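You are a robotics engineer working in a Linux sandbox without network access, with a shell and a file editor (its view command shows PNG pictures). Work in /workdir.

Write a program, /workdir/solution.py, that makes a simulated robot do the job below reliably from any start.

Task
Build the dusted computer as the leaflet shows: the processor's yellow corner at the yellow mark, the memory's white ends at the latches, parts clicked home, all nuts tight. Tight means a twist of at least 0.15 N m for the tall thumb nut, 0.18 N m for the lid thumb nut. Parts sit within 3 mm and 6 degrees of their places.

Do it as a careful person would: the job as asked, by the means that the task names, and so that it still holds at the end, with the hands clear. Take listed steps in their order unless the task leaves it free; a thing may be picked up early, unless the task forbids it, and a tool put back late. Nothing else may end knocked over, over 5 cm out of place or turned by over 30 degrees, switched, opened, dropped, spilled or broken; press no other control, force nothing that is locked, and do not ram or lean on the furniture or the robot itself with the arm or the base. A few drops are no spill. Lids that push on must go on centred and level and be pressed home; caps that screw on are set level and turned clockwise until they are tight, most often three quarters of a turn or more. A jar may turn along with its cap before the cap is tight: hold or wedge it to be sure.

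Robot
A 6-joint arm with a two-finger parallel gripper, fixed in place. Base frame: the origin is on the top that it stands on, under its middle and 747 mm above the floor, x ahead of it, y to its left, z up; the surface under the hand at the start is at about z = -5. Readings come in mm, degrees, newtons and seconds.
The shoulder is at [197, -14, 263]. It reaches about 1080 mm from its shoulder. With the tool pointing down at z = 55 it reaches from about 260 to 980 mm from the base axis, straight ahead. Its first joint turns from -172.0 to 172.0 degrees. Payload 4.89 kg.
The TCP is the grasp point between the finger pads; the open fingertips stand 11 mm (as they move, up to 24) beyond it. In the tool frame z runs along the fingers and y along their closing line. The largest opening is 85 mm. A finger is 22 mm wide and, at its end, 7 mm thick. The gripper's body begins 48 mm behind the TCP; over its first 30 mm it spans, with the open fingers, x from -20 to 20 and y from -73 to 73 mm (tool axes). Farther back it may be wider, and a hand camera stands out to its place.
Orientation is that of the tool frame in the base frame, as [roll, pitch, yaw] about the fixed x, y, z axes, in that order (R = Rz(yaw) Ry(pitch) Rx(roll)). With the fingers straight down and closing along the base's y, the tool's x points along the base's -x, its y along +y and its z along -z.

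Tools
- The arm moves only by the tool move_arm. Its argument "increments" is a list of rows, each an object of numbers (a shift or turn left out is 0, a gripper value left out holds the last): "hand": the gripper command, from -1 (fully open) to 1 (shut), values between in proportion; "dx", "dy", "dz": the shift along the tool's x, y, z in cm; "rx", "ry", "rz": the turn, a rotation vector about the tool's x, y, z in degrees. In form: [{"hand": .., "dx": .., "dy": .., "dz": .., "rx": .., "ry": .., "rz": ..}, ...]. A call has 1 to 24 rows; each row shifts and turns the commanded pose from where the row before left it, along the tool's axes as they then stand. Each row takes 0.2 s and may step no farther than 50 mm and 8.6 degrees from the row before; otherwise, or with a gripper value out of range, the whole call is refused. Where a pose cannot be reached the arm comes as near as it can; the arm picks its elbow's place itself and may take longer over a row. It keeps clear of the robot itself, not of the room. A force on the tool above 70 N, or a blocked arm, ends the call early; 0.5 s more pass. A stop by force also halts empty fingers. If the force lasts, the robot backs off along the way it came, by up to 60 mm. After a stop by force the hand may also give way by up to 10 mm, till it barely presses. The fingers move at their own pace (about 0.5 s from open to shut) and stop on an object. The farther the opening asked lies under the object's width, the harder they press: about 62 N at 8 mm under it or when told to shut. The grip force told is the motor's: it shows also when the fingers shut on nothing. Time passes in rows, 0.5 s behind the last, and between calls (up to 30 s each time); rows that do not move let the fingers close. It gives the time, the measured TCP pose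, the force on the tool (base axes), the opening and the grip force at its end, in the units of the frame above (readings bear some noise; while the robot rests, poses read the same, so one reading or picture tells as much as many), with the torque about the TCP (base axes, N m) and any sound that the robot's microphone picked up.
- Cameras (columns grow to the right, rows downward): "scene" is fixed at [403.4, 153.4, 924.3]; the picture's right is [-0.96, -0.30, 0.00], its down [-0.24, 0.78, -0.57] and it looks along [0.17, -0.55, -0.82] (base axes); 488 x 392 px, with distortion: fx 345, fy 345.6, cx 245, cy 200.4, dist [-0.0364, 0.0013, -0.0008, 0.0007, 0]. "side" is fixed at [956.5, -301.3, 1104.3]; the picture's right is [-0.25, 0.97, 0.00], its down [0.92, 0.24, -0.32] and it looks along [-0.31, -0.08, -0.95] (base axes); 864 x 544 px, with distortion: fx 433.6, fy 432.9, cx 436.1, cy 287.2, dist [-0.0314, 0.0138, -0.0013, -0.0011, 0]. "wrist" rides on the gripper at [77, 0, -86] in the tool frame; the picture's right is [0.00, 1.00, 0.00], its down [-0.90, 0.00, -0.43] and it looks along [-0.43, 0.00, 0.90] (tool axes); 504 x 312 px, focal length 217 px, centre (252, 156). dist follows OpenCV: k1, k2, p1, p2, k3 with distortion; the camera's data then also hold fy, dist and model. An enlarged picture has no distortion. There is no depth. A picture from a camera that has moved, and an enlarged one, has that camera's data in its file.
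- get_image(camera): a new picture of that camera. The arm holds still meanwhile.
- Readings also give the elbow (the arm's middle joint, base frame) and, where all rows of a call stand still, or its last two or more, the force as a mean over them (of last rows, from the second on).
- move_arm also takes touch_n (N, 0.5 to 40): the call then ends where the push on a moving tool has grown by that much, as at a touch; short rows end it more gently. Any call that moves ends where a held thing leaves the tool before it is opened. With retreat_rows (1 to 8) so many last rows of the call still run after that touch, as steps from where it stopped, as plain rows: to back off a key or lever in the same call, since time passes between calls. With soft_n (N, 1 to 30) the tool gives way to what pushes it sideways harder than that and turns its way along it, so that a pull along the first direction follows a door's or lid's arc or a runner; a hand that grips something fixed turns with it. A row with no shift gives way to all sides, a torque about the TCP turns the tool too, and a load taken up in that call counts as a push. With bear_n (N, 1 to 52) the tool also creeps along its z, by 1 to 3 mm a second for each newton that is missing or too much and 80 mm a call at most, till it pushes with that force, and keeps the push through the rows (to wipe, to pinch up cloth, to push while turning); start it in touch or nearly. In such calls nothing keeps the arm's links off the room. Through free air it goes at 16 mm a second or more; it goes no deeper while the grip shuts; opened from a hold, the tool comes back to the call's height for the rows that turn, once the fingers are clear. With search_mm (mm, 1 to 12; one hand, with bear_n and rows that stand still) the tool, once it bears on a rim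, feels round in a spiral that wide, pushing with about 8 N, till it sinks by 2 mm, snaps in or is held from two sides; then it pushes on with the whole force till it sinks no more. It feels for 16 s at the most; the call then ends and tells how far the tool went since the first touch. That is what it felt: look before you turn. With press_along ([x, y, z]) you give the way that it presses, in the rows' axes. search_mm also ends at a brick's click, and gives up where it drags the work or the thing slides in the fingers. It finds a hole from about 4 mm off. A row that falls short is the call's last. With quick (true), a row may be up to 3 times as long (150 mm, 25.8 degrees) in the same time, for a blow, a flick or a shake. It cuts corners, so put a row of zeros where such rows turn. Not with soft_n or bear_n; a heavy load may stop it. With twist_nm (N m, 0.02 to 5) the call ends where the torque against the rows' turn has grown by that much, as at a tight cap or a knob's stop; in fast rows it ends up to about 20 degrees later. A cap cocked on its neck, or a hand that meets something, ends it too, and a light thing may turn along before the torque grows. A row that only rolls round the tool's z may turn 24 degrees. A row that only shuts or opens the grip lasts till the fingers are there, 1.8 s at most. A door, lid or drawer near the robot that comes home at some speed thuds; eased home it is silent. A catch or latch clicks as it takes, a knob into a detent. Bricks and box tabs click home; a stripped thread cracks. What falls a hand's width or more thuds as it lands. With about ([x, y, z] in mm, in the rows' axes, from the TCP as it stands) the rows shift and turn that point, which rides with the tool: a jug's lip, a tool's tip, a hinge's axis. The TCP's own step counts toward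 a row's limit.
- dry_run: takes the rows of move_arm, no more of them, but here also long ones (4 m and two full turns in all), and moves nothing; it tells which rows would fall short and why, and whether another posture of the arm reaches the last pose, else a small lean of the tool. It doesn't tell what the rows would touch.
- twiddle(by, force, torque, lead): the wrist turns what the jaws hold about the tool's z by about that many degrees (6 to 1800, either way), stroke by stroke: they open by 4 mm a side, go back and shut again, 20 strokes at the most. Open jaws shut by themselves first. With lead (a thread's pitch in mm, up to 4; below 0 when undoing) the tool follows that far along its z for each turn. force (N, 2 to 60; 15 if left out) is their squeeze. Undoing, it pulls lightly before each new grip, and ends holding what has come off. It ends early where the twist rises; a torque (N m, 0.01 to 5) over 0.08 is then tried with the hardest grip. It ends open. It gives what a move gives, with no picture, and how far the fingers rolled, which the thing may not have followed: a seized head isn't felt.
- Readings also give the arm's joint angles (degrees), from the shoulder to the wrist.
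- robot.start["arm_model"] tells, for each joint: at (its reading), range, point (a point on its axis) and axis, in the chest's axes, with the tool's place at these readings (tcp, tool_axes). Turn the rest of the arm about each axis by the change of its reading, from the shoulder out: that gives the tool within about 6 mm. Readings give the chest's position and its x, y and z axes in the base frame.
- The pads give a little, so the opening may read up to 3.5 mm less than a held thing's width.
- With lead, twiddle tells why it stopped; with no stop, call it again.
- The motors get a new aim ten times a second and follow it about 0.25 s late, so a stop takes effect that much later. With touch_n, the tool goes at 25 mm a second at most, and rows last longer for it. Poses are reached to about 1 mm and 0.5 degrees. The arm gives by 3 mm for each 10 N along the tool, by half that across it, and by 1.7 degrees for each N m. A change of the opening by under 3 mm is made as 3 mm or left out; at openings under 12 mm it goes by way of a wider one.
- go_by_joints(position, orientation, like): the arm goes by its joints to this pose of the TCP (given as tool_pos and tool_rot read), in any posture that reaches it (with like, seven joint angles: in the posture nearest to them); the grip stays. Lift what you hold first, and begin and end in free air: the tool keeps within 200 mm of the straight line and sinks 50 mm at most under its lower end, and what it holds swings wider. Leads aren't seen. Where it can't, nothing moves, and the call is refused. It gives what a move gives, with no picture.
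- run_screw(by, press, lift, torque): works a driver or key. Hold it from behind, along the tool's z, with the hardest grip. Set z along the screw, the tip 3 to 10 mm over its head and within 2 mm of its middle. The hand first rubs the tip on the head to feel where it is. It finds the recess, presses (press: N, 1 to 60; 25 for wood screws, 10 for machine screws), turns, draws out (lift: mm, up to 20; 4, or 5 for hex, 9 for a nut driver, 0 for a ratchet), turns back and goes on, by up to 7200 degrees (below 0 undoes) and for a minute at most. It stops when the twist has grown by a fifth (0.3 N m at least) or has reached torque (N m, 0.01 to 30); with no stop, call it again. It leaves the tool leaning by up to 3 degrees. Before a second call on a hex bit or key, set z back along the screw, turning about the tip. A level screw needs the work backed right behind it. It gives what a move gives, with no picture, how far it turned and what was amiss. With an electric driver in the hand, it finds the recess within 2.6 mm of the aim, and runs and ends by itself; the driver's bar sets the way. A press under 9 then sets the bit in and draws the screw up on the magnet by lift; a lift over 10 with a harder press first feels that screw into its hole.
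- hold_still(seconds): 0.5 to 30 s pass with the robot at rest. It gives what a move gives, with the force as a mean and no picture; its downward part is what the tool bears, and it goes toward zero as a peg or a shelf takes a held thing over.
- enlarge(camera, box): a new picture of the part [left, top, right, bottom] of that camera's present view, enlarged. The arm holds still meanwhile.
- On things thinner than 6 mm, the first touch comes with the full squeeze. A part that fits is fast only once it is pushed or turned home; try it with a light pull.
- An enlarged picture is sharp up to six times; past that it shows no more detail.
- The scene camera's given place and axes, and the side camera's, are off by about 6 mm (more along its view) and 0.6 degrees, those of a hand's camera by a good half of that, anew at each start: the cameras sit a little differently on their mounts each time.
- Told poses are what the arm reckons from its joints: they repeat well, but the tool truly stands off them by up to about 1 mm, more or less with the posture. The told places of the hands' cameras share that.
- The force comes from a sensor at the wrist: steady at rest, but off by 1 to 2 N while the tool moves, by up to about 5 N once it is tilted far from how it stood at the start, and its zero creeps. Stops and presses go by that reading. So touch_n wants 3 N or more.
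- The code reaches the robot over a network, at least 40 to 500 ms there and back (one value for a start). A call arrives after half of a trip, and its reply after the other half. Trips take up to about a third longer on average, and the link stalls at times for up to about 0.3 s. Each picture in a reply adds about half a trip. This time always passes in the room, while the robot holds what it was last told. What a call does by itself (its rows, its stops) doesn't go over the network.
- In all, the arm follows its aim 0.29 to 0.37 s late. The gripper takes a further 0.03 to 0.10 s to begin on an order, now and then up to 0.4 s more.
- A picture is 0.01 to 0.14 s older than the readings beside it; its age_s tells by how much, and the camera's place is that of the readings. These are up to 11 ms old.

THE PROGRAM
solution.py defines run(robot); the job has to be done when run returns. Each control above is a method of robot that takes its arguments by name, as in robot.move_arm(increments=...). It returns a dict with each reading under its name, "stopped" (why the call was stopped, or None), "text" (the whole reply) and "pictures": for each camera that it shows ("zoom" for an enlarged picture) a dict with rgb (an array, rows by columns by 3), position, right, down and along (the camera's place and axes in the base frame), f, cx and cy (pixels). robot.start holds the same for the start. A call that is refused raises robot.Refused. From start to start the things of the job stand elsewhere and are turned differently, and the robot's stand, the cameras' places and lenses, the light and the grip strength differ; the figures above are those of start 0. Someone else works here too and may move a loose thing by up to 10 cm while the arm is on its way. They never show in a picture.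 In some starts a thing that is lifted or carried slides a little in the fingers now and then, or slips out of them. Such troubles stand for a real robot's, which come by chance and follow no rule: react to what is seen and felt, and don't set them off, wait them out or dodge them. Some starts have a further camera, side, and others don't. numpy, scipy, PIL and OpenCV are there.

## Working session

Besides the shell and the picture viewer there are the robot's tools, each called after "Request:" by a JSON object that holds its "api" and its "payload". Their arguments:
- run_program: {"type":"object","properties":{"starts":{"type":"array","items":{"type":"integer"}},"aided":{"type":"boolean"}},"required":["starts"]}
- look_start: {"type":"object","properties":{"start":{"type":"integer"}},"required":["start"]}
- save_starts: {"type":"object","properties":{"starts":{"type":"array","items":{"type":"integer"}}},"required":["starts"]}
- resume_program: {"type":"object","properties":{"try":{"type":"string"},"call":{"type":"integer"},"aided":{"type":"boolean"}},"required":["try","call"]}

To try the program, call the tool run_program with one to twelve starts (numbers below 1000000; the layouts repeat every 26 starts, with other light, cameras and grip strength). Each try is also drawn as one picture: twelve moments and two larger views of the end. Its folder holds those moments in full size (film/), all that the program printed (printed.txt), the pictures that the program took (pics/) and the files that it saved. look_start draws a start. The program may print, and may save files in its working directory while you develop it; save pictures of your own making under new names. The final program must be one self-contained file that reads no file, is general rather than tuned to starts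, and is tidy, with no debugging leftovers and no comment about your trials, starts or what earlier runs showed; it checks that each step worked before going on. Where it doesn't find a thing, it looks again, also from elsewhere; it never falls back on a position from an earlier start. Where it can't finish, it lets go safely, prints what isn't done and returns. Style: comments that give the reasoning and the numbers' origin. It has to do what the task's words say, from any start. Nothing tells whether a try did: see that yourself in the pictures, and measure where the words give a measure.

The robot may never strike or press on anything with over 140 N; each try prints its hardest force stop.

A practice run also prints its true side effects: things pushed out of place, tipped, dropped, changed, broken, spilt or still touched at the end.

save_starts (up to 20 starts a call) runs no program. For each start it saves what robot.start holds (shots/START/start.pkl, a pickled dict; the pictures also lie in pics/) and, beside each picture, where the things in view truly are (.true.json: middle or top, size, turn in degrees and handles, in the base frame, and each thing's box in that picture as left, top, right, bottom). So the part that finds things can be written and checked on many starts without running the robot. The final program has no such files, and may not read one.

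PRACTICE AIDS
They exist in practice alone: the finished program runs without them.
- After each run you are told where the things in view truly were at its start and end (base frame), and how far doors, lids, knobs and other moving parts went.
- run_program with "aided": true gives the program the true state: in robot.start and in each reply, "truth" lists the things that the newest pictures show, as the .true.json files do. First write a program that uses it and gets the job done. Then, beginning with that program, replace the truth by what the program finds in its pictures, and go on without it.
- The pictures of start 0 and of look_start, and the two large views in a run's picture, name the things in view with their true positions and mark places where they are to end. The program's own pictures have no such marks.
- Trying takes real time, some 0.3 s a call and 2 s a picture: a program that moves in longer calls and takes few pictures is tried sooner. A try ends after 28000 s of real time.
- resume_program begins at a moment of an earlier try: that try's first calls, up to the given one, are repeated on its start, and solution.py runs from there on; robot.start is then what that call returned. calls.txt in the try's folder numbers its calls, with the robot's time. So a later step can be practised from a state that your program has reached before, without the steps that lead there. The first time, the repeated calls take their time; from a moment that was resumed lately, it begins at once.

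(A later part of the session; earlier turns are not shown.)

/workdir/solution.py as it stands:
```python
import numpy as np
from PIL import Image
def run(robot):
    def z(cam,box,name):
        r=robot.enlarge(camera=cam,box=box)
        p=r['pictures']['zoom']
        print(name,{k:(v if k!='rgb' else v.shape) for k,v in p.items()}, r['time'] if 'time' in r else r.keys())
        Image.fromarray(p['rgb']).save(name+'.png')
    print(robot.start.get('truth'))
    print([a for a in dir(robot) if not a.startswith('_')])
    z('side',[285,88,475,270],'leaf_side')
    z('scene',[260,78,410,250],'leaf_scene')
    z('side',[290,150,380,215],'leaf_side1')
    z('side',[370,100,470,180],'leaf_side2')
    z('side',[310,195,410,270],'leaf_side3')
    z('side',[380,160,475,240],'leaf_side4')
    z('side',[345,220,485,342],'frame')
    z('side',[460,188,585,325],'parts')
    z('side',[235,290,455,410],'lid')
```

```bash
cd /workdir; ls -R runs/003_start0 | head -60; head -c 1500 runs/003_start0/printed.txt; cat runs/003_start0/calls.txt; grep -o "\['Refused.*" runs/003_start0/printed.txt
```

```text
runs/003_start0:
calls.txt
film
film.png
frame.png
leaf_scene.png
leaf_side.png
leaf_side1.png
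leaf_side2.png
leaf_side3.png
leaf_side4.png
lid.png
parts.png
pics
printed.txt
solution.py

runs/003_start0/film:
00_0s.png
01_0s.png
02_0s.png
03_6s.png
04_6s.png
05_6s.png
06_6s.png
07_6s.png
08_6s.png
09_6s.png
10_6s.png
11_6s.png

runs/003_start0/pics:
000_scene.json
000_scene.png
000_side.json
000_side.png
000_wrist.json
000_wrist.png
001_zoom.json
001_zoom.png
002_zoom.json
002_zoom.png
003_zoom.json
003_zoom.png
004_zoom.json
004_zoom.png
005_zoom.json
005_zoom.png
006_zoom.json
006_zoom.png
007_zoom.json
007_zoom.png
008_zoom.json
008_zoom.png
009_zoom.json
009_zoom.png
[{'name': 'computer frame', 'centre': [602.0, -449.0, 47.0], 'size': [260.0, 200.0, 104.0], 'yaw': 127.0, 'tilt': 0, 'foot_top_z': [-5.0, 99.0]}, {'name': 'processor', 'centre': [290.0, -174.0, 22.0], 'size': [38.0, 38.0, 5.0], 'yaw': 133.0, 'tilt': 0, 'foot_top_z': [20.0, 25.0]}, {'name': 'heat sink', 'centre': [782.0, -345.0, 10.0], 'size': [52.0, 104.0, 30.0], 'yaw': -52.0, 'tilt': 0, 'foot_top_z': [-5.0, 26.0]}, {'name': 'window lid', 'centre': [843.0, -692.0, 9.0], 'size': [260.0, 200.0, 28.0], 'yaw': 127.0, 'tilt': 0, 'foot_top_z': [-5.0, 23.0]}, {'name': 'tall thumb nut', 'centre': [547.0, -182.0, 6.0], 'size': [25.0, 25.0, 37.0], 'yaw': -175.0, 'tilt': 78, 'foot_top_z': [-10.0, 22.0]}, {'name': 'tall thumb nut', 'centre': [598.0, -137.0, 6.0], 'size': [25.0, 25.0, 37.0], 'yaw': 117.0, 'tilt': 78, 'foot_top_z': [-10.0, 22.0]}, {'name': 'cooling fan', 'centre': [913.0, -514.0, 2.0], 'size': [50.0, 50.0, 14.0], 'yaw': -162.0, 'tilt': 0, 'foot_top_z': [-5.0, 9.0]}, {'name': 'memory stick', 'centre': [451.0, -289.0, 15.0], 'size': [7.0, 133.0, 34.0], 'yaw': 133.0, 'tilt': 3, 'foot_top_z': [-2.0, 32.0]}, {'name': 'memory stick', 'centre': [424.0, -259.0, 15.0], 'size': [7.0, 133.0, 34.0], 'yaw':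 133.0, 'tilt': 3, 'foot_top_z': [-2.0, 32.0]}, {'name': 'network card', 'centre': [359.0, -190.0, 23.0], 'size': [70.0, 12.0, 50.0], 'yaw': 43.0, 'tilt': 3, 'foot_top_z': [-2.0, 48.0]}, {'name': 'power module', 'centre': [522.0, -114.0, 1.0], 'size': [51.0, 11.0, 36.0], 'yaw': 109.01 0.2 s enlarge
2 0.8 s enlarge
3 1.4 s enlarge
4 2.1 s enlarge
5 2.8 s enlarge
6 3.4 s enlarge
7 4.1 s enlarge
8 4.8 s enlarge
9 5.5 s enlarge
['Refused', 'start']
```

View /workdir/runs/003_start0/leaf_side.png

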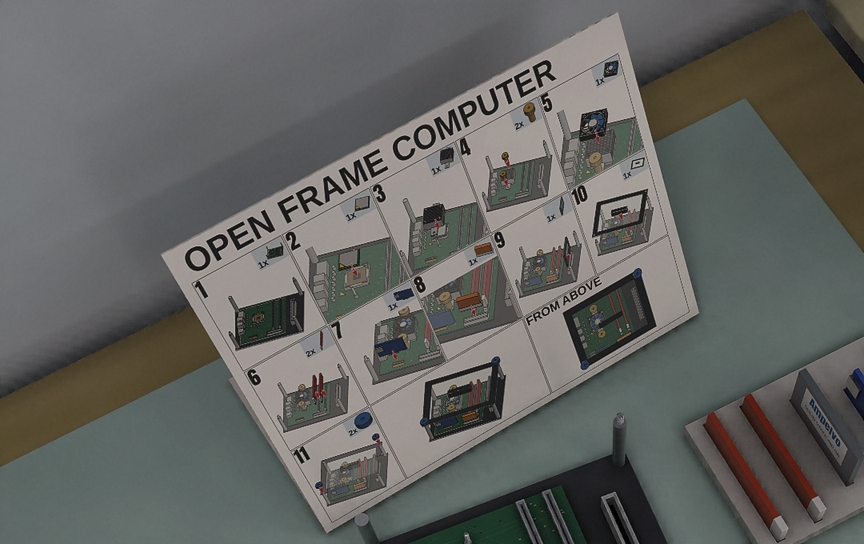

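View /workdir/runs/003_start0/frame.png

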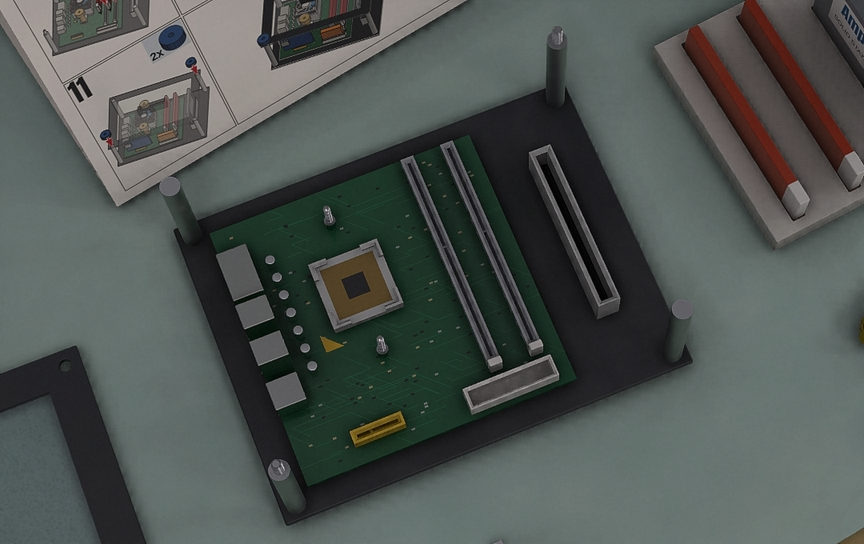

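View /workdir/runs/003_start0/parts.png

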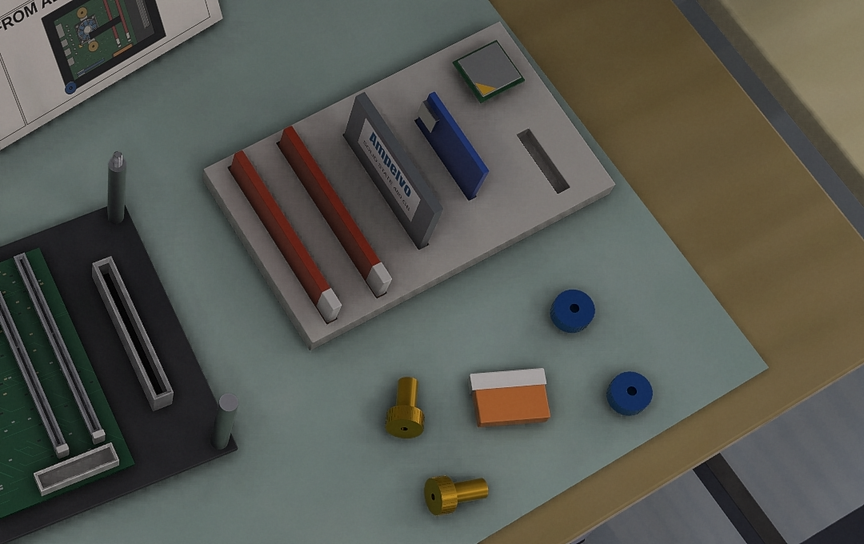

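View /workdir/runs/003_start0/lid.png

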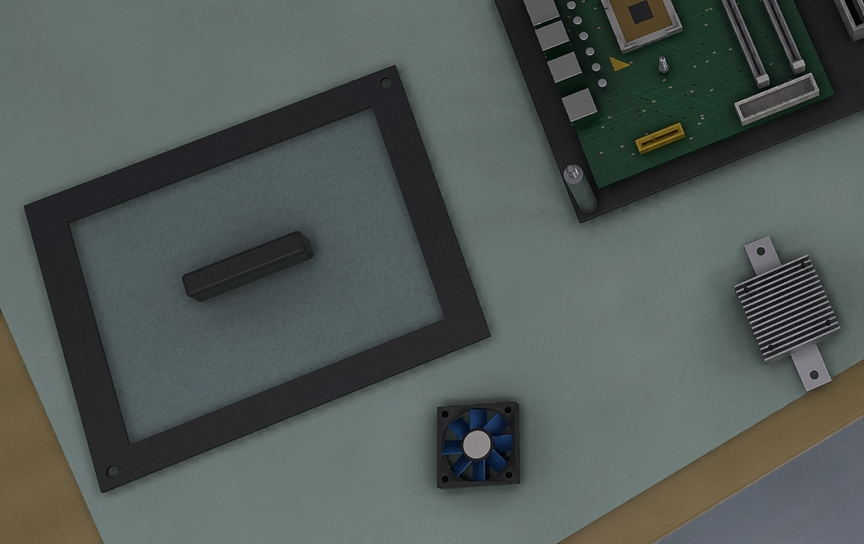

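```bash
cd /workdir; cat > tools/mont.py <<'E'
import pickle,json,glob,cv2
import numpy as np
ims=[]
for i in range(26):
    s=pickle.load(open(f'shots/{i}/start.pkl','rb'))
    im=s['pictures']['scene']['rgb'][...,::-1].copy()
    cv2.putText(im,str(i),(5,25),0,0.9,(0,255,255),2)
    ims.append(im)
def m(ims,n):
    while len(ims)%n: ims=ims+[ims[0]*0]
    return np.vstack([np.hstack(ims[i:i+n]) for i in range(0,len(ims),n)])
cv2.imwrite('out/m1.png',m([ims[i] for i in (1,2,3,5,6,8,9,11,15,18,20,24)],4))
S=set()
for f in glob.glob('shots/*/pics/*.true.json'):
    for t in json.load(open(f))['things']: S.add((t['name'],tuple(t['size']),tuple(sorted(set(t)-{'name','size','centre','yaw','tilt','foot_top_z','box'}))))
for s in sorted(S): print(s)
E
python3 tools/mont.py
```

```text
('computer frame', (260.0, 200.0, 104.0), ())
('cooling fan', (50.0, 50.0, 14.0), ())
('heat sink', (52.0, 104.0, 30.0), ())
('leaflet', (420.0, 193.0, 265.0), ())
('lid thumb nut', (28.0, 28.0, 15.0), ())
('memory stick', (7.0, 133.0, 34.0), ())
('network card', (70.0, 12.0, 50.0), ())
('parts holder', (250.0, 150.0, 25.0), ())
('power module', (51.0, 11.0, 36.0), ())
('processor', (38.0, 38.0, 5.0), ())
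('solid state drive', (7.0, 100.0, 70.0), ())
('tall thumb nut', (25.0, 25.0, 37.0), ())
('window lid', (260.0, 200.0, 28.0), ())
```

View /workdir/out/m1.png

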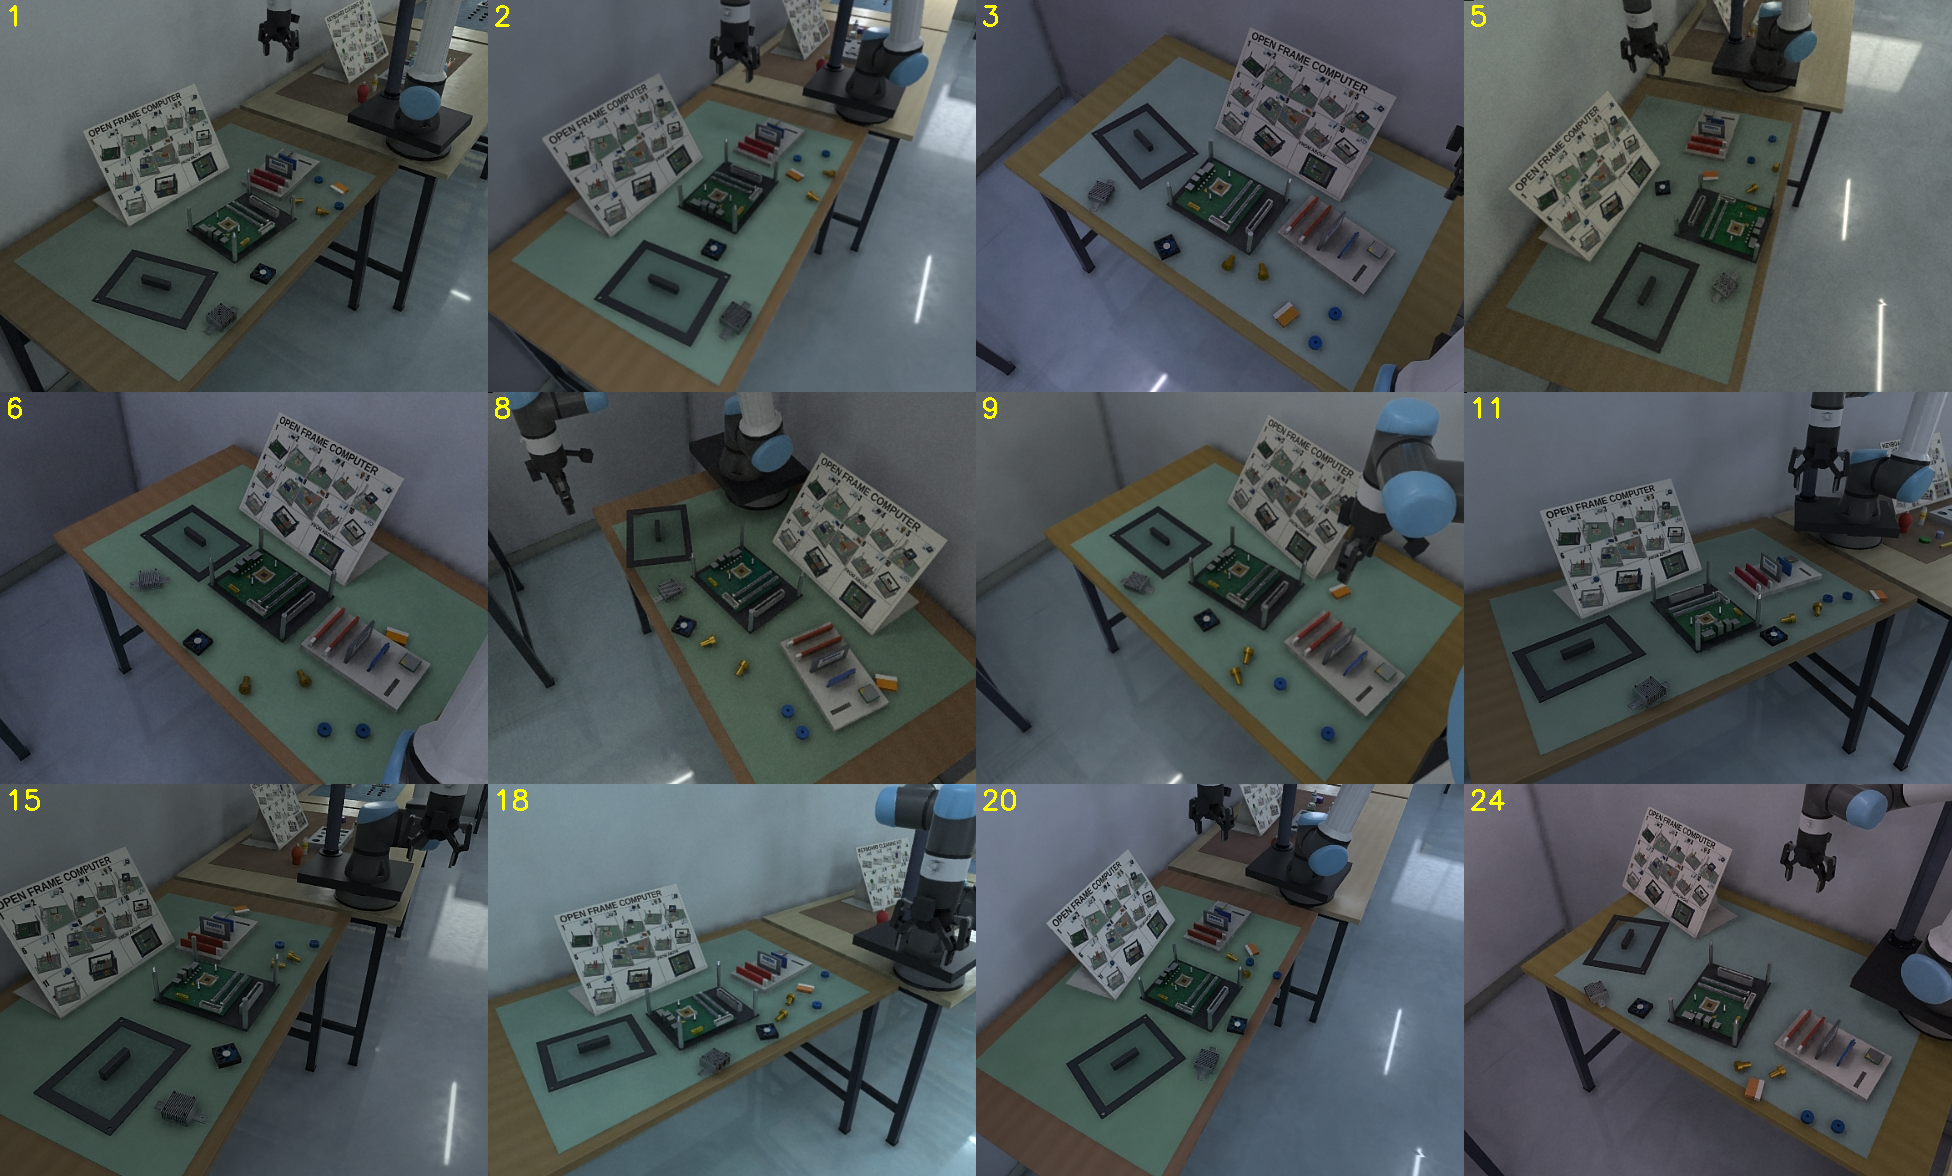

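```bash
cd /workdir; mkdir -p exp src; cat > exp/base.py <<'E'
import numpy as np, pickle, time, cv2
from scipy.spatial.transform import Rotation as Rot
def pose(R,p):
    T=np.eye(4);T[:3,:3]=R;T[:3,3]=p;return T
def rot(axis,deg): return Rot.from_rotvec(np.radians(deg)*np.asarray(axis,float)).as_matrix()
def tool_of(r): return pose(Rot.from_euler('xyz',r['tool_rot'],degrees=True).as_matrix(),r['tool_pos'])
def down(p,heading,lean=0):
    "tool x (camera side) towards heading; lean>0 tips fingers towards heading"
    return pose(rot([0,0,1],heading)@np.diag([1.,-1,-1])@rot([0,1,0],lean),p)
class Kin:
    def __init__(s,start):
        m=start['arm_model'];s.idx=[0,1,3,4,5,6]
        o=np.array(start['chest position'])
        s.at=np.array(m['at']);s.rng=np.array(m['range']);s.pt=np.array(m['point'])+o;s.ax=np.array(m['axis'],float)
        s.T0=tool_of(start)
    def fk(s,q):
        T=np.eye(4);P=[];A=[]
        for i in s.idx:
            a=s.ax[i]/np.linalg.norm(s.ax[i])
            P.append(T[:3,:3]@s.pt[i]+T[:3,3]);A.append(T[:3,:3]@a)
            R=rot(a,q[i]-s.at[i]);T=T@pose(R,s.pt[i]-R@s.pt[i])
        return T@s.T0,np.array(P),np.array(A)
class Arm:
    def __init__(s,robot):
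        s.r=robot;s.last=robot.start;s.shots=[]
    @property
    def T(s): return tool_of(s.last)
    def rows(s,goal,step=45,turn=8,n=None):
        T=s.T;d=goal[:3,3]-T[:3,3];rv=Rot.from_matrix(T[:3,:3].T@goal[:3,:3]).as_rotvec()
        n=n or max(1,int(np.ceil(max(np.linalg.norm(d)/step,np.degrees(np.linalg.norm(rv))/turn))))
        out=[];R=T[:3,:3]
        for i in range(n):
            l=R.T@d/n/10;w=np.degrees(rv)/n
            out.append(dict(dx=l[0],dy=l[1],dz=l[2],rx=w[0],ry=w[1],rz=w[2]));R=R@Rot.from_rotvec(rv/n).as_matrix()
        return [{k:float(v) for k,v in r.items()} for r in out]
    def move(s,goal,step=45,turn=8,**kw):
        rows=s.rows(goal,step,turn)
        for i in range(0,len(rows),24):
            t=time.time();s.last=s.r.move_arm(increments=rows[i:i+24],**kw)
            if s.last['stopped']: break
        s.say('move',goal,t)
    def say(s,w,goal,t):
        T=s.T
        print(w,'t',s.last['time'],'real %.1f'%(time.time()-t),'pos',s.last['tool_pos'],'err',np.round(T[:3,3]-goal[:3,3],2),np.round(np.degrees(Rot.from_matrix(goal[:3,:3].T@T[:3,:3]).as_rotvec()),2),'F',s.last['ft_force'],'w',s.last['grip_width'],s.last['stopped'] or '')
    def jump(s,goal,like=None):
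        t=time.time()
        kw={} if like is None else dict(like=list(map(float,like)))
        s.last=s.r.go_by_joints(position=[float(v) for v in goal[:3,3]],orientation=[float(v) for v in Rot.from_matrix(goal[:3,:3]).as_euler('xyz',degrees=True)],**kw)
        s.say('jump',goal,t);print('   q',s.last['joint angles'])
    def grip(s,w):
        s.last=s.r.move_arm(increments=[dict(hand=float(np.clip(1-2*w/85,-1,1)))]);print('grip',w,s.last['grip_width'],s.last['grasp_force'],s.last['time'])
    def shot(s,name,box=None,cam='wrist'):
        t=time.time()
        r=s.r.get_image(camera=cam) if box is None else s.r.enlarge(camera=cam,box=[int(v) for v in box])
        p=dict(list(r['pictures'].values())[0]);p['tool']=s.T;p['name']=name;p['truth']=r.get('truth');p['width']=s.last['grip_width'];p['q']=s.last['joint angles']
        cv2.imwrite(name+'.png',p['rgb'][...,::-1]);pickle.dump(p,open(name+'.pkl','wb'))
        print('shot',name,p['rgb'].shape,p['f'],p['cx'],p['cy'],'real %.1f'%(time.time()-t))
        return p
    def zoom_at(s,name,P,times):
        T=s.T;c=T[:3,:3].T@(np.asarray(P)-T[:3,3])-[77,0,-86]
        z=c@[-.43,0,.903];u=252+217*c[1]/z;v=156+217*(c@[-.903,0,-.43])/z
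        w,h=504/times,312/times
        l=np.clip(u-w/2,0,504-w);t=np.clip(v-h/2,0,312-h)
        return s.shot(name,[round(l),round(t),round(l+w),round(t+h)])
def view(P,dist,heading,lean=0,off=0):
    "tool pose whose camera axis (turned by off deg towards tool z) passes through P"
    T=down([0,0,0],heading,lean);R=T[:3,:3]
    a=np.radians(25.5-off)
    T[:3,3]=np.asarray(P)-R@(np.array([77,0,-86])+dist*np.array([-np.sin(a),0,np.cos(a)]));return T
def things(r):
    D={}
    for t in r['truth']: D.setdefault(t['name'],[]).append(t)
    return D
E
cat > exp/e1.py <<'E'
def run(robot):
    a=Arm(robot);D=things(robot.start)
    a.move(down([152,-407,400],180))
    print(a.last.keys()); print(a.last['text'])
    fr=D['computer frame'][0];c=np.array(fr['centre']);c[2]=5;y=fr['yaw']
    a.jump(down([500,-400,400],y))
    print(a.last.keys()); print(a.last['text'])
    a.shot('over0')
    # leaflet
    L=D['leaflet'][0];lc=np.array(L['centre'])
    a.move(view(lc,400,48,-25));a.shot('leaf')
    k=0
    for v in (60,120,180):
        for u in (130,210,290):
            a.shot(f'leaf{k}',[u,v,u+100,v+62]);k+=1
    a.move(view(c,330,y,15));a.shot('fr0');a.zoom_at('fr0z',c,2)
    for h in (-90,90,170):
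        g=view(c,330,y+h,0)
        a.jump(g);a.move(g);a.move(g);a.shot(f'fr{h}');a.zoom_at(f'fr{h}z',c,2)
    a.grip(40);a.shot('g40');a.grip(0);a.shot('g0');a.shot('g0z',[189,170,315,248]);a.grip(85)
E
cat exp/base.py exp/e1.py > solution.py
```

```text
(no output)
```

Request:
{"api": "run_program", "payload": {"starts": [0], "aided": true}}

```text
start 0: the program ran to its end; ended at 43 s after 38 calls; force stops 0; side effects: none; picture: runs/004_start0/film.png
truly, at the start (base frame, mm): computer frame middle [602.0, -449.0, 47.0], turned 127.0 degrees; processor middle [290.0, -174.0, 22.0], turned 133.0 degrees; heat sink middle [782.0, -345.0, 10.0], turned -52.0 degrees; window lid middle [843.0, -692.0, 9.0], turned 127.0 degrees; tall thumb nut middle [547.0, -182.0, 6.0], turned -175.0 degrees; tall thumb nut middle [598.0, -137.0, 6.0], turned 117.0 degrees; cooling fan middle [913.0, -514.0, 2.0], turned -162.0 degrees; memory stick middle [451.0, -289.0, 15.0], turned 133.0 degrees; memory stick middle [424.0, -259.0, 15.0], turned 133.0 degrees; network card middle [359.0, -190.0, 23.0], turned 43.0 degrees; power module middle [522.0, -114.0, 1.0], turned 109.0 degrees; solid state drive middle [394.0, -227.0, 33.0], turned 133.0 degrees; lid thumb nut middle [500.0, -36.0, 3.0], turned 118.0 degrees; lid thumb nut middle [450.0, -83.0, 3.0], turned -10.0 degrees; leaflet middle [374.0, -582.0, 128.0], turned 138.0 degrees; parts holder middle [380.0, -213.0, 8.0], turned 133.0 degrees
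truly, at the end (base frame, mm): computer frame middle [602.0, -449.0, 47.0], turned 127.0 degrees; processor middle [290.0, -174.0, 22.0], turned 133.0 degrees; heat sink middle [782.0, -345.0, 10.0], turned -52.0 degrees; window lid middle [843.0, -692.0, 9.0], turned 127.0 degrees; tall thumb nut middle [547.0, -182.0, 6.0], turned -175.0 degrees; tall thumb nut middle [598.0, -137.0, 6.0], turned 117.0 degrees; cooling fan middle [913.0, -514.0, 2.0], turned -162.0 degrees; memory stick middle [451.0, -289.0, 15.0], turned 133.0 degrees; memory stick middle [424.0, -259.0, 15.0], turned 133.0 degrees; network card middle [359.0, -190.0, 23.0], turned 43.0 degrees; power module middle [522.0, -114.0, 1.0], turned 109.0 degrees; solid state drive middle [394.0, -227.0, 33.0], turned 133.0 degrees; lid thumb nut middle [500.0, -36.0, 3.0], turned 118.0 degrees; lid thumb nut middle [450.0, -83.0, 3.0], turned -10.0 degrees; leaflet middle [374.0, -582.0, 128.0], turned 138.0 degrees
0. ] F [0.0, -0.4, -0.5] w 85.2 
shot leaf (312, 504, 3) 216.8 252.0 156.0 real 0.5
shot leaf0 (312, 504, 3) 1090.9 614.3 483.1 real 1.8
shot leaf1 (312, 504, 3) 1090.9 211.7 483.1 real 0.4
shot leaf2 (312, 504, 3) 1090.9 -190.8 483.1 real 0.3
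shot leaf3 (312, 504, 3) 1090.9 614.3 181.2 real 0.3
shot leaf4 (312, 504, 3) 1090.9 211.7 181.2 real 0.3
shot leaf5 (312, 504, 3) 1090.9 -190.8 181.2 real 0.4
shot leaf6 (312, 504, 3) 1090.9 614.3 -120.8 real 0.5
shot leaf7 (312, 504, 3) 1090.9 211.7 -120.8 real 0.4
shot leaf8 (312, 504, 3) 1090.9 -190.8 -120.8 real 0.4
move t 15.7 real 0.9 pos [597.4, -441.7, 225.8] err [ 0.23  0.9  -0.68] [-0.07  0.3  -0.1 ] F [0.6, -0.4, 0.0] w 85.2 
shot fr0 (312, 504, 3) 216.8 252.0 156.0 real 0.6
shot fr0z (312, 504, 3) 433.6 254.0 154.0 real 0.4
jump t 19.6 real 0.9 pos [654.5, -409.8, 216.4] err [ 0.53  0.04 -0.45] [0.1 0.  0.2] F [0.2, -0.1, 0.2] w 85.2 
   q [-45.3, 35.6, 0.0, 76.8, 112.4, 90.0, 97.9]
move t 20.8 real 0.4 pos [653.5, -410.3, 217.5] err [-0.47 -0.46  0.65] [0.1 0.  0.1] F [0.0, -0.2, 0.6] w 85.2 
move t 21.9 real 0.5 pos [653.2, -409.3, 216.3] err [-0.77  0.54 -0.55] [ 0.1 -0.  -0.4] F [0.3, -0.2, 0.2] w 85.2 
shot fr-90 (312, 504, 3) 216.8 252.0 156.0 real 0.4
shot fr-90z (312, 504, 3) 433.6 250.0 156.0 real 0.4
jump t 27.6 real 1.5 pos [549.7, -488.1, 217.3] err [-0.33  0.06  0.45] [-0.1 -0.1  0.2] F [0.1, 0.0, 0.4] w 85.2 
   q [-56.1, 31.7, 0.0, 83.2, 114.8, 89.9, -92.9]
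move t 28.9 real 0.6 pos [549.8, -488.0, 217.2] err [-0.23  0.16  0.35] [-0.1 -0.1 -0.2] F [0.3, 0.0, 0.3] w 85.2 
move t 30.1 real 0.4 pos [549.9, -487.8, 215.9] err [-0.13  0.36 -0.95] [ 0.4  0.1 -0.2] F [0.0, -0.1, 0.5] w 85.2 
shot fr90 (312, 504, 3) 216.8 252.0 156.0 real 0.4
shot fr90z (312, 504, 3) 433.6 250.0 154.0 real 0.4
jump t 33.6 real 0.8 pos [631.8, -506.9, 216.5] err [ 0.26  0.08 -0.35] [-0.  -0.   0.2] F [-0.1, 0.2, 0.5] w 85.2 
   q [-51.7, 41.3, 0.0, 67.2, 108.5, 90.0, -168.5]
move t 34.8 real 0.5 pos [631.7, -506.9, 216.7] err [ 0.16  0.08 -0.15] [ 0.   0.1 -0.3] F [-0.4, 0.3, 0.5] w 85.2 
move t 36.0 real 0.4 pos [631.0, -507.0, 217.3] err [-0.54 -0.02  0.45] [-0.   0.1  0.2] F [-0.1, 0.0, 0.0] w 85.2 
shot fr170 (312, 504, 3) 216.8 252.0 156.0 real 0.4
shot fr170z (312, 504, 3) 433.6 252.0 156.0 real 0.3
grip 40 40.0 0.1 38.9
shot g40 (312, 504, 3) 216.8 252.0 156.0 real 0.5
grip 0 0.0 48.7 40.7
shot g0 (312, 504, 3) 216.8 252.0 156.0 real 0.4
shot g0z (312, 504, 3) 867.1 252.0 -56.0 real 0.4
grip 85 85.2 0.0 43.3
```

```bash
cd /workdir; head -c 2200 runs/004_start0/printed.txt; cat > tools/m.py <<'E'
import sys,cv2,numpy as np
# usage: m.py ncols scale files...
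n=int(sys.argv[1]);sc=float(sys.argv[2]);ims=[]
for f in sys.argv[3:]:
    im=cv2.imread(f)
    if ims: im=cv2.resize(im,ims[0].shape[1::-1],interpolation=cv2.INTER_CUBIC if sc>=1 else cv2.INTER_AREA)
    else: im=cv2.resize(im,None,fx=sc,fy=sc,interpolation=cv2.INTER_CUBIC if sc>=1 else cv2.INTER_AREA)
    g=np.percentile(im,99.5); im=(255*np.clip(im/max(g,60),0,1)**0.8).astype(np.uint8)
    cv2.putText(im,f.split('/')[-1][:-4],(4,14),0,0.45,(0,255,255),1);ims.append(im)
while len(ims)%n: ims.append(ims[0]*0)
cv2.imwrite('/workdir/out/m.png',np.vstack([np.hstack(ims[i:i+n]) for i in range(0,len(ims),n)]))
E
cd runs/004_start0; python3 ../../tools/m.py 3 1 leaf[0-8].png; cp ../../out/m.png ../../out/m2.png;  python3 ../../tools/m.py 3 1 over0.png fr0.png fr0z.png fr90z.png fr-90z.png fr170z.png g40.png g0.png g0z.png
```

```text
move t 1.5 real 0.5 pos [152.1, -406.8, 399.8] err [ 0.1  0.2 -0.2] [ 0. -0.  0.] F [0.4, 0.1, 0.1] w 85.2 
dict_keys(['stopped', 'text', 'time', 'tool_pos', 'tool_rot', 'ft_force', 'ft_torque', 'grip_width', 'grasp_force', 'joint angles', 'elbow', "joints allow a turn about the tool's z of", 'chest position', 'chest axes', 'truth', 'pictures'])
time: 1.5
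tool_pos: [152.1, -406.8, 399.8]
tool_rot: [-180.0, 0.0, 180.0]
ft_force: [0.4, 0.1, 0.1]
ft_torque: [-0.02, 0.06, 0.0]
grip_width: 85.2
grasp_force: 0.2
joint angles: [-96.0, -13.0, 0.0, 108.2, 95.2, 90.0, -96.0]
elbow: [76.9, 94.1, 676.9]
joints allow a turn about the tool's z of: [270.0, -80.0]
chest position: [0.0, -0.0, 263.2]
chest axes: [[1.0, 0.0, 0.0], [0.0, 1.0, 0.0], [0.0, 0.0, 1.0]]
jump t 4.5 real 0.9 pos [500.1, -399.9, 399.8] err [ 0.1  0.1 -0.2] [0. 0. 0.] F [-0.2, -0.1, 0.2] w 85.2 
   q [-55.3, 12.1, 0.0, 83.2, 95.3, 90.0, -2.3]
dict_keys(['stopped', 'text', 'time', 'tool_pos', 'tool_rot', 'ft_force', 'ft_torque', 'grip_width', 'grasp_force', 'joint angles', 'elbow', 'chest position', 'chest axes', 'truth', 'pictures'])
time: 4.5
tool_pos: [500.1, -399.9, 399.8]
tool_rot: [-180.0, 0.0, 127.0]
ft_force: [-0.2, -0.1, 0.2]
ft_torque: [0.01, -0.03, 0.02]
grip_width: 85.2
grasp_force: 0.0
joint angles: [-55.3, 12.1, 0.0, 83.2, 95.3, 90.0, -2.3]
elbow: [117.1, -69.2, 679.0]
chest position: [0.0, -0.0, 263.2]
chest axes: [[1.0, 0.0001, 0.0], [-0.0001, 1.0, 0.0], [0.0, 0.0, 1.0]]
shot over0 (312, 504, 3) 216.8 252.0 156.0 real 0.4
move t 8.1 real 1.0 pos [509.5, -431.6, 337.3] err [-0.01 -0.1   0.27] [-0.1 -0.2 -0. ] F [0.0, -0.4, -0.5] w 85.2 
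shot leaf (312, 504, 3) 216.8 252.0 156.0 real 0.5
shot leaf0 (312, 504, 3) 1090.9 614.3 483.1 real 1.8
shot leaf1 (312, 504, 3) 1090.9 211.7 483.1 real 0.4
shot leaf2 (312, 504, 3) 1090.9 -190.8 483.1 real 0.3
shot leaf3 (312, 504, 3) 1090.9 614.3 181.2 real 0.3
shot leaf4 (312, 504, 3) 1090.9 211.7 181.2 real 0.3
shot leaf5 (312, 504, 3) 1090.9 -190.8 181.2 real 0.4
shot leaf6 (312, 504, 3) 1090.9 614.3 -120.8 real 0.5
shot leaf7 (312, 504, 3) 1090.9 211.7 -120.8 real 0.4
shot leaf8 (312, 504, 3) 1090.9 -190.8 -120.8 real 0.4
move t 15.7 real 0.9 pos [597.4, 
```

View /workdir/out/m2.png

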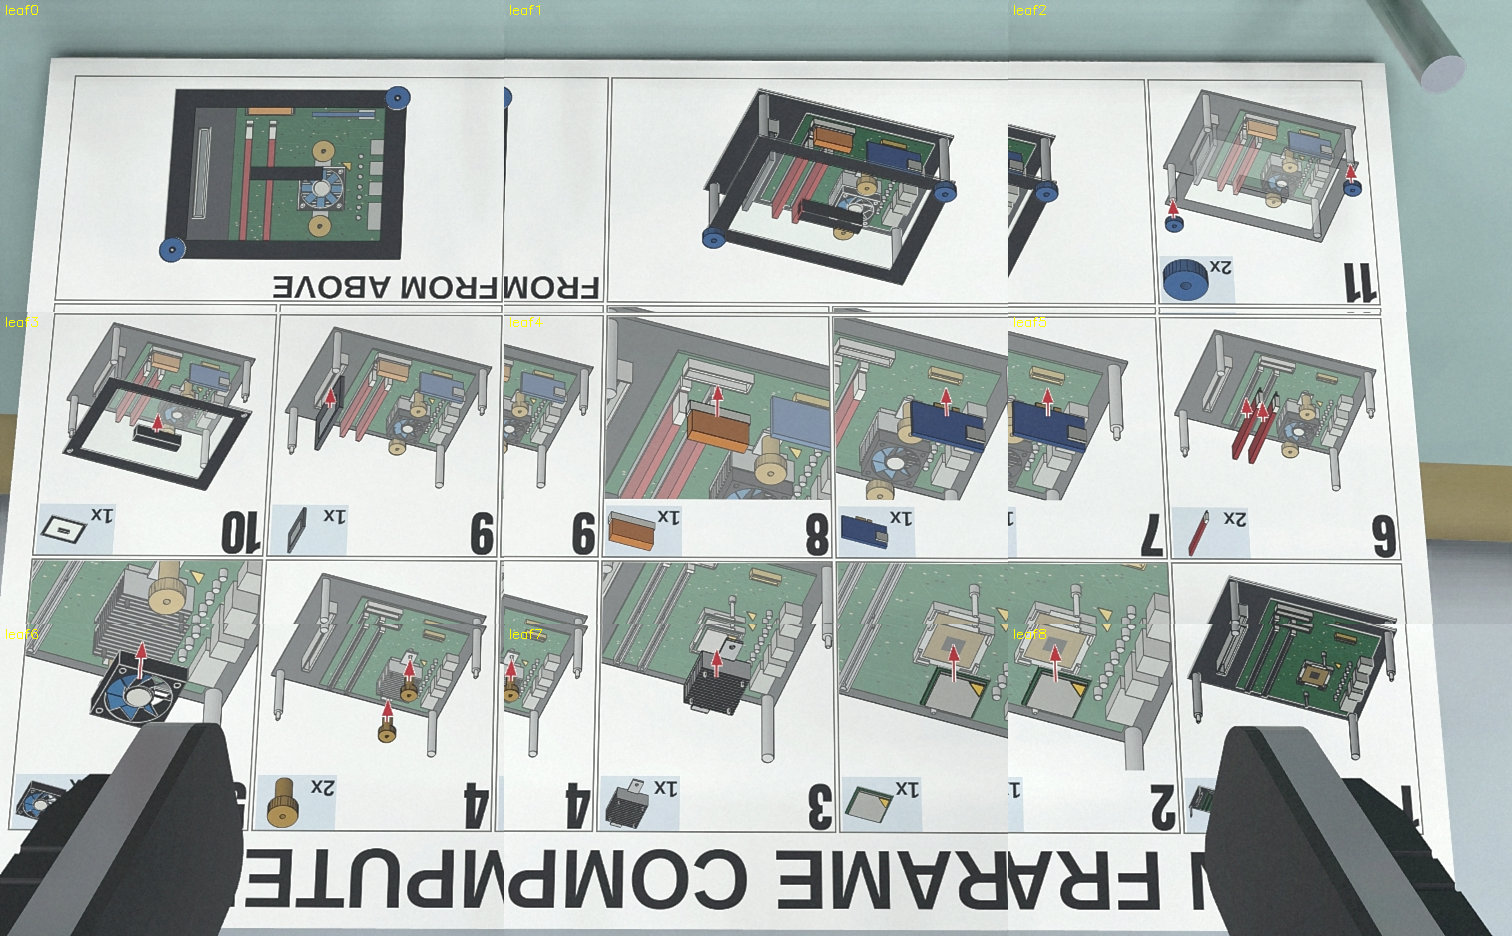

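View /workdir/out/m.png

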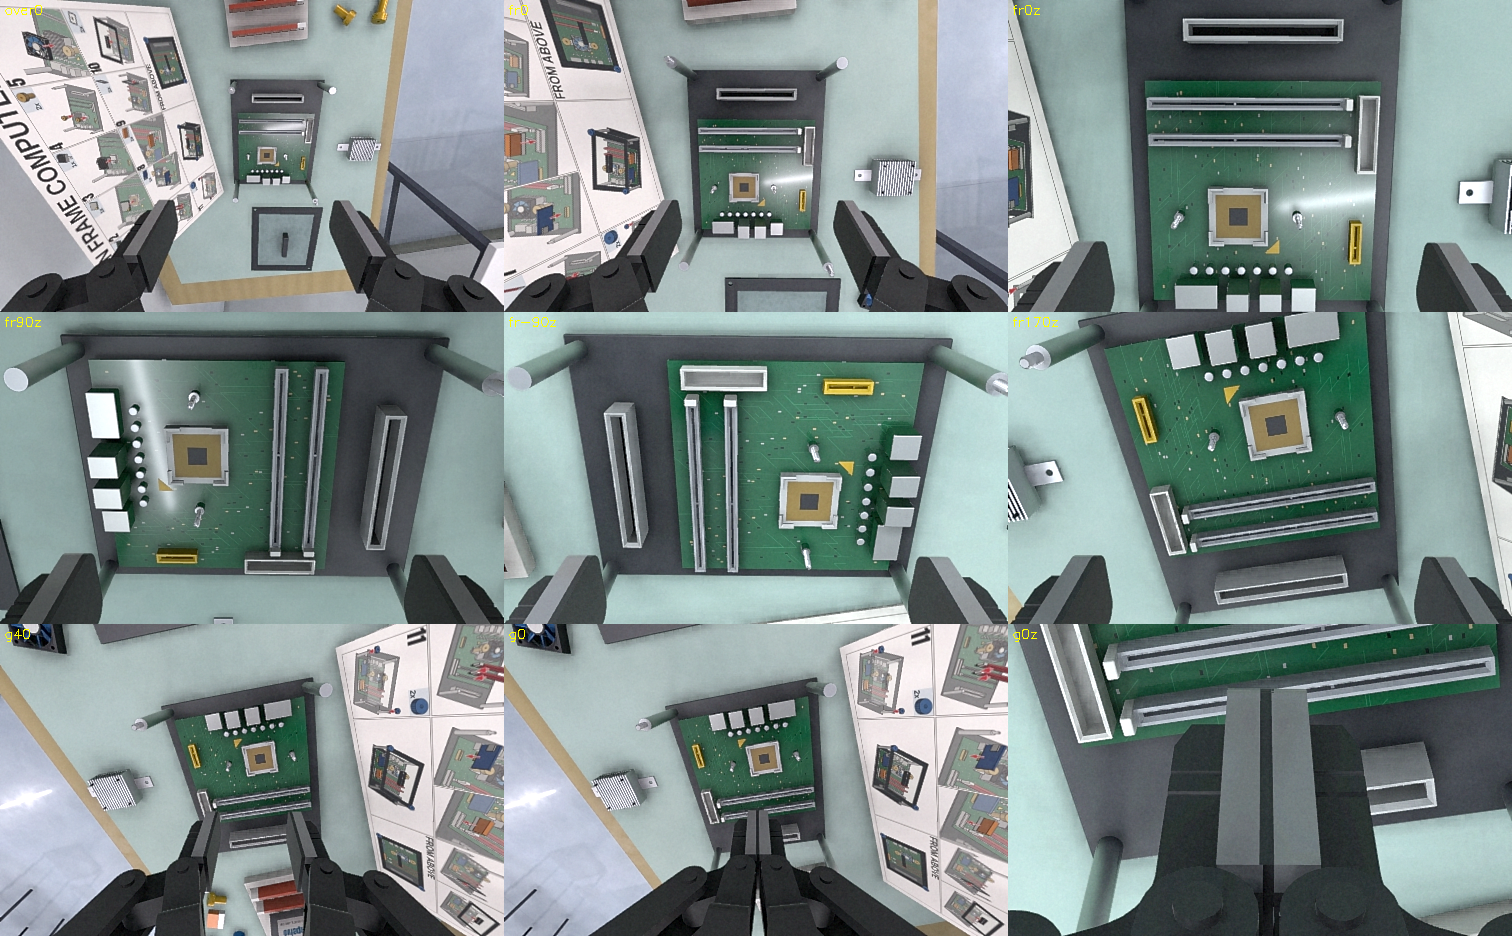

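```bash
cd /workdir; cat >> exp/base.py <<'E'
def mosaic(a,name,P,rad,times=4):
    "tiles of zooms stitched into one picture that covers a ball round P"
    T=a.T;R=T[:3,:3];pts=np.asarray(P)+np.array([[x,y,z] for x in(-1,0,1) for y in(-1,0,1) for z in (0,)])*rad*np.array([1,1,1])/np.maximum(1,np.linalg.norm(np.array([[x,y,0] for x in(-1,0,1) for y in(-1,0,1)]),axis=1))[:,None]
    c=(pts-T[:3,3])@R-[77,0,-86];z=c@[-.43,0,.903];u=252+217*c[:,1]/z;v=156+217*(c@[-.903,0,-.43])/z
    w,h=504//times,312//times
    nu=min(times,int(np.ceil((u.max()-u.min())/w)));nv=min(times,int(np.ceil((v.max()-v.min())/h)))
    u0=int(np.clip((u.max()+u.min()-nu*w)/2,0,504-nu*w));v0=int(np.clip((v.max()+v.min()-nv*h)/2,0,312-nv*h))
    rows=[];first=None
    for j in range(nv):
        row=[]
        for i in range(nu):
            r=a.r.enlarge(camera='wrist',box=[u0+i*w,v0+j*h,u0+(i+1)*w,v0+(j+1)*h]);p=r['pictures']['zoom']
            if first is None: first=dict(p)
            else: assert abs(first['cx']-504*i-p['cx'])<.2 and abs(first['cy']-312*j-p['cy'])<.2,(first['cx'],first['cy'],p['cx'],p['cy'],i,j)
            row.append(p['rgb'])
        rows.append(np.hstack(row))
    first.update(rgb=np.vstack(rows),tool=T,name=name,truth=r.get('truth'),width=a.last['grip_width'],q=a.last['joint angles'])
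    cv2.imwrite(name+'.png',first['rgb'][...,::-1]);pickle.dump(first,open(name+'.pkl','wb'));print('mosaic',name,nu,nv)
E
cat > exp/e2.py <<'E'
def run(robot):
    a=Arm(robot);D=things(robot.start)
    a.move(down([152,-407,400],180))
    fr=D['computer frame'][0];c=np.array(fr['centre']);c[2]=5;y=fr['yaw']
    a.jump(down([500,-400,400],y))
    def go(g):
        try: a.jump(g);return True
        except robot.Refused as e: print('refused',e);return False
    for i,(h,d,l) in enumerate(((0,300,0),(0,330,25),(90,300,0),(170,300,0),(-90,300,0),(-90,330,-25),(0,360,-25),(-160,330,-25))):
        if go(view(c,d,y+h,l)): mosaic(a,f'fr{i}',c+[0,0,30],175,4)
    H=D['parts holder'][0];c=np.array(H['centre']);c[2]=25;y=H['yaw']
    go(down([500,-300,300],y-90))
    for i,(h,d,l) in enumerate(((-90,270,0),(-90,300,25),(-90,300,-30),(-170,330,-30),(-170,270,0),(-30,270,0),(90,270,0),(-20,300,-25))):
        if go(view(c,d,y+h,l)): mosaic(a,f'ho{i}',c,150,4)
    go(down([500,-150,300],180))
    for n,k,rad in (('tall thumb nut','tn',28),('power module','pm',38),('lid thumb nut','ln',22),('heat sink','hs',60),('processor','cp',32)):
        c=np.array(D[n][-1]['centre']);y=D[n][-1]['yaw']
        for i,(h,l) in enumerate(((0,25),(0,-10),(90,-10),(180,-10),(270,-10))):
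            if go(view(c,260,y+h,l)): mosaic(a,f'{k}{i}',c,rad,6)
    for n,k,rad in (('cooling fan','fa',40),('window lid','li',170)):
        c=np.array(D[n][-1]['centre']);h0=np.degrees(np.arctan2(c[1],c[0]))+180
        for i,(h,l) in enumerate(((0,-5),(40,-15),(-40,-15),(0,-25))):
            if go(view(c,370 if k=='li' else 300,h0+h,l)): mosaic(a,f'{k}{i}',c,rad,6 if k=='fa' else 4)
    go(down([600,-300,300],180))
    print('small steps')
    for d in [0,0,0,.02,.02,.02,.02,.05,.05,.05,.1,.1,.1,-.1,-.1,-.1,.3,-.3,1,-1,1,-1,0,0]:
        p=a.T;a.last=robot.move_arm(increments=[dict(dx=d)]);print(d*10,np.round((np.linalg.inv(p)@a.T)[:3,3],1),a.last['tool_pos'],a.last['tool_rot'],list(a.last['pictures']),a.last['time'])
E
cat exp/base.py exp/e2.py > solution.py
```

```text
(no output)
```

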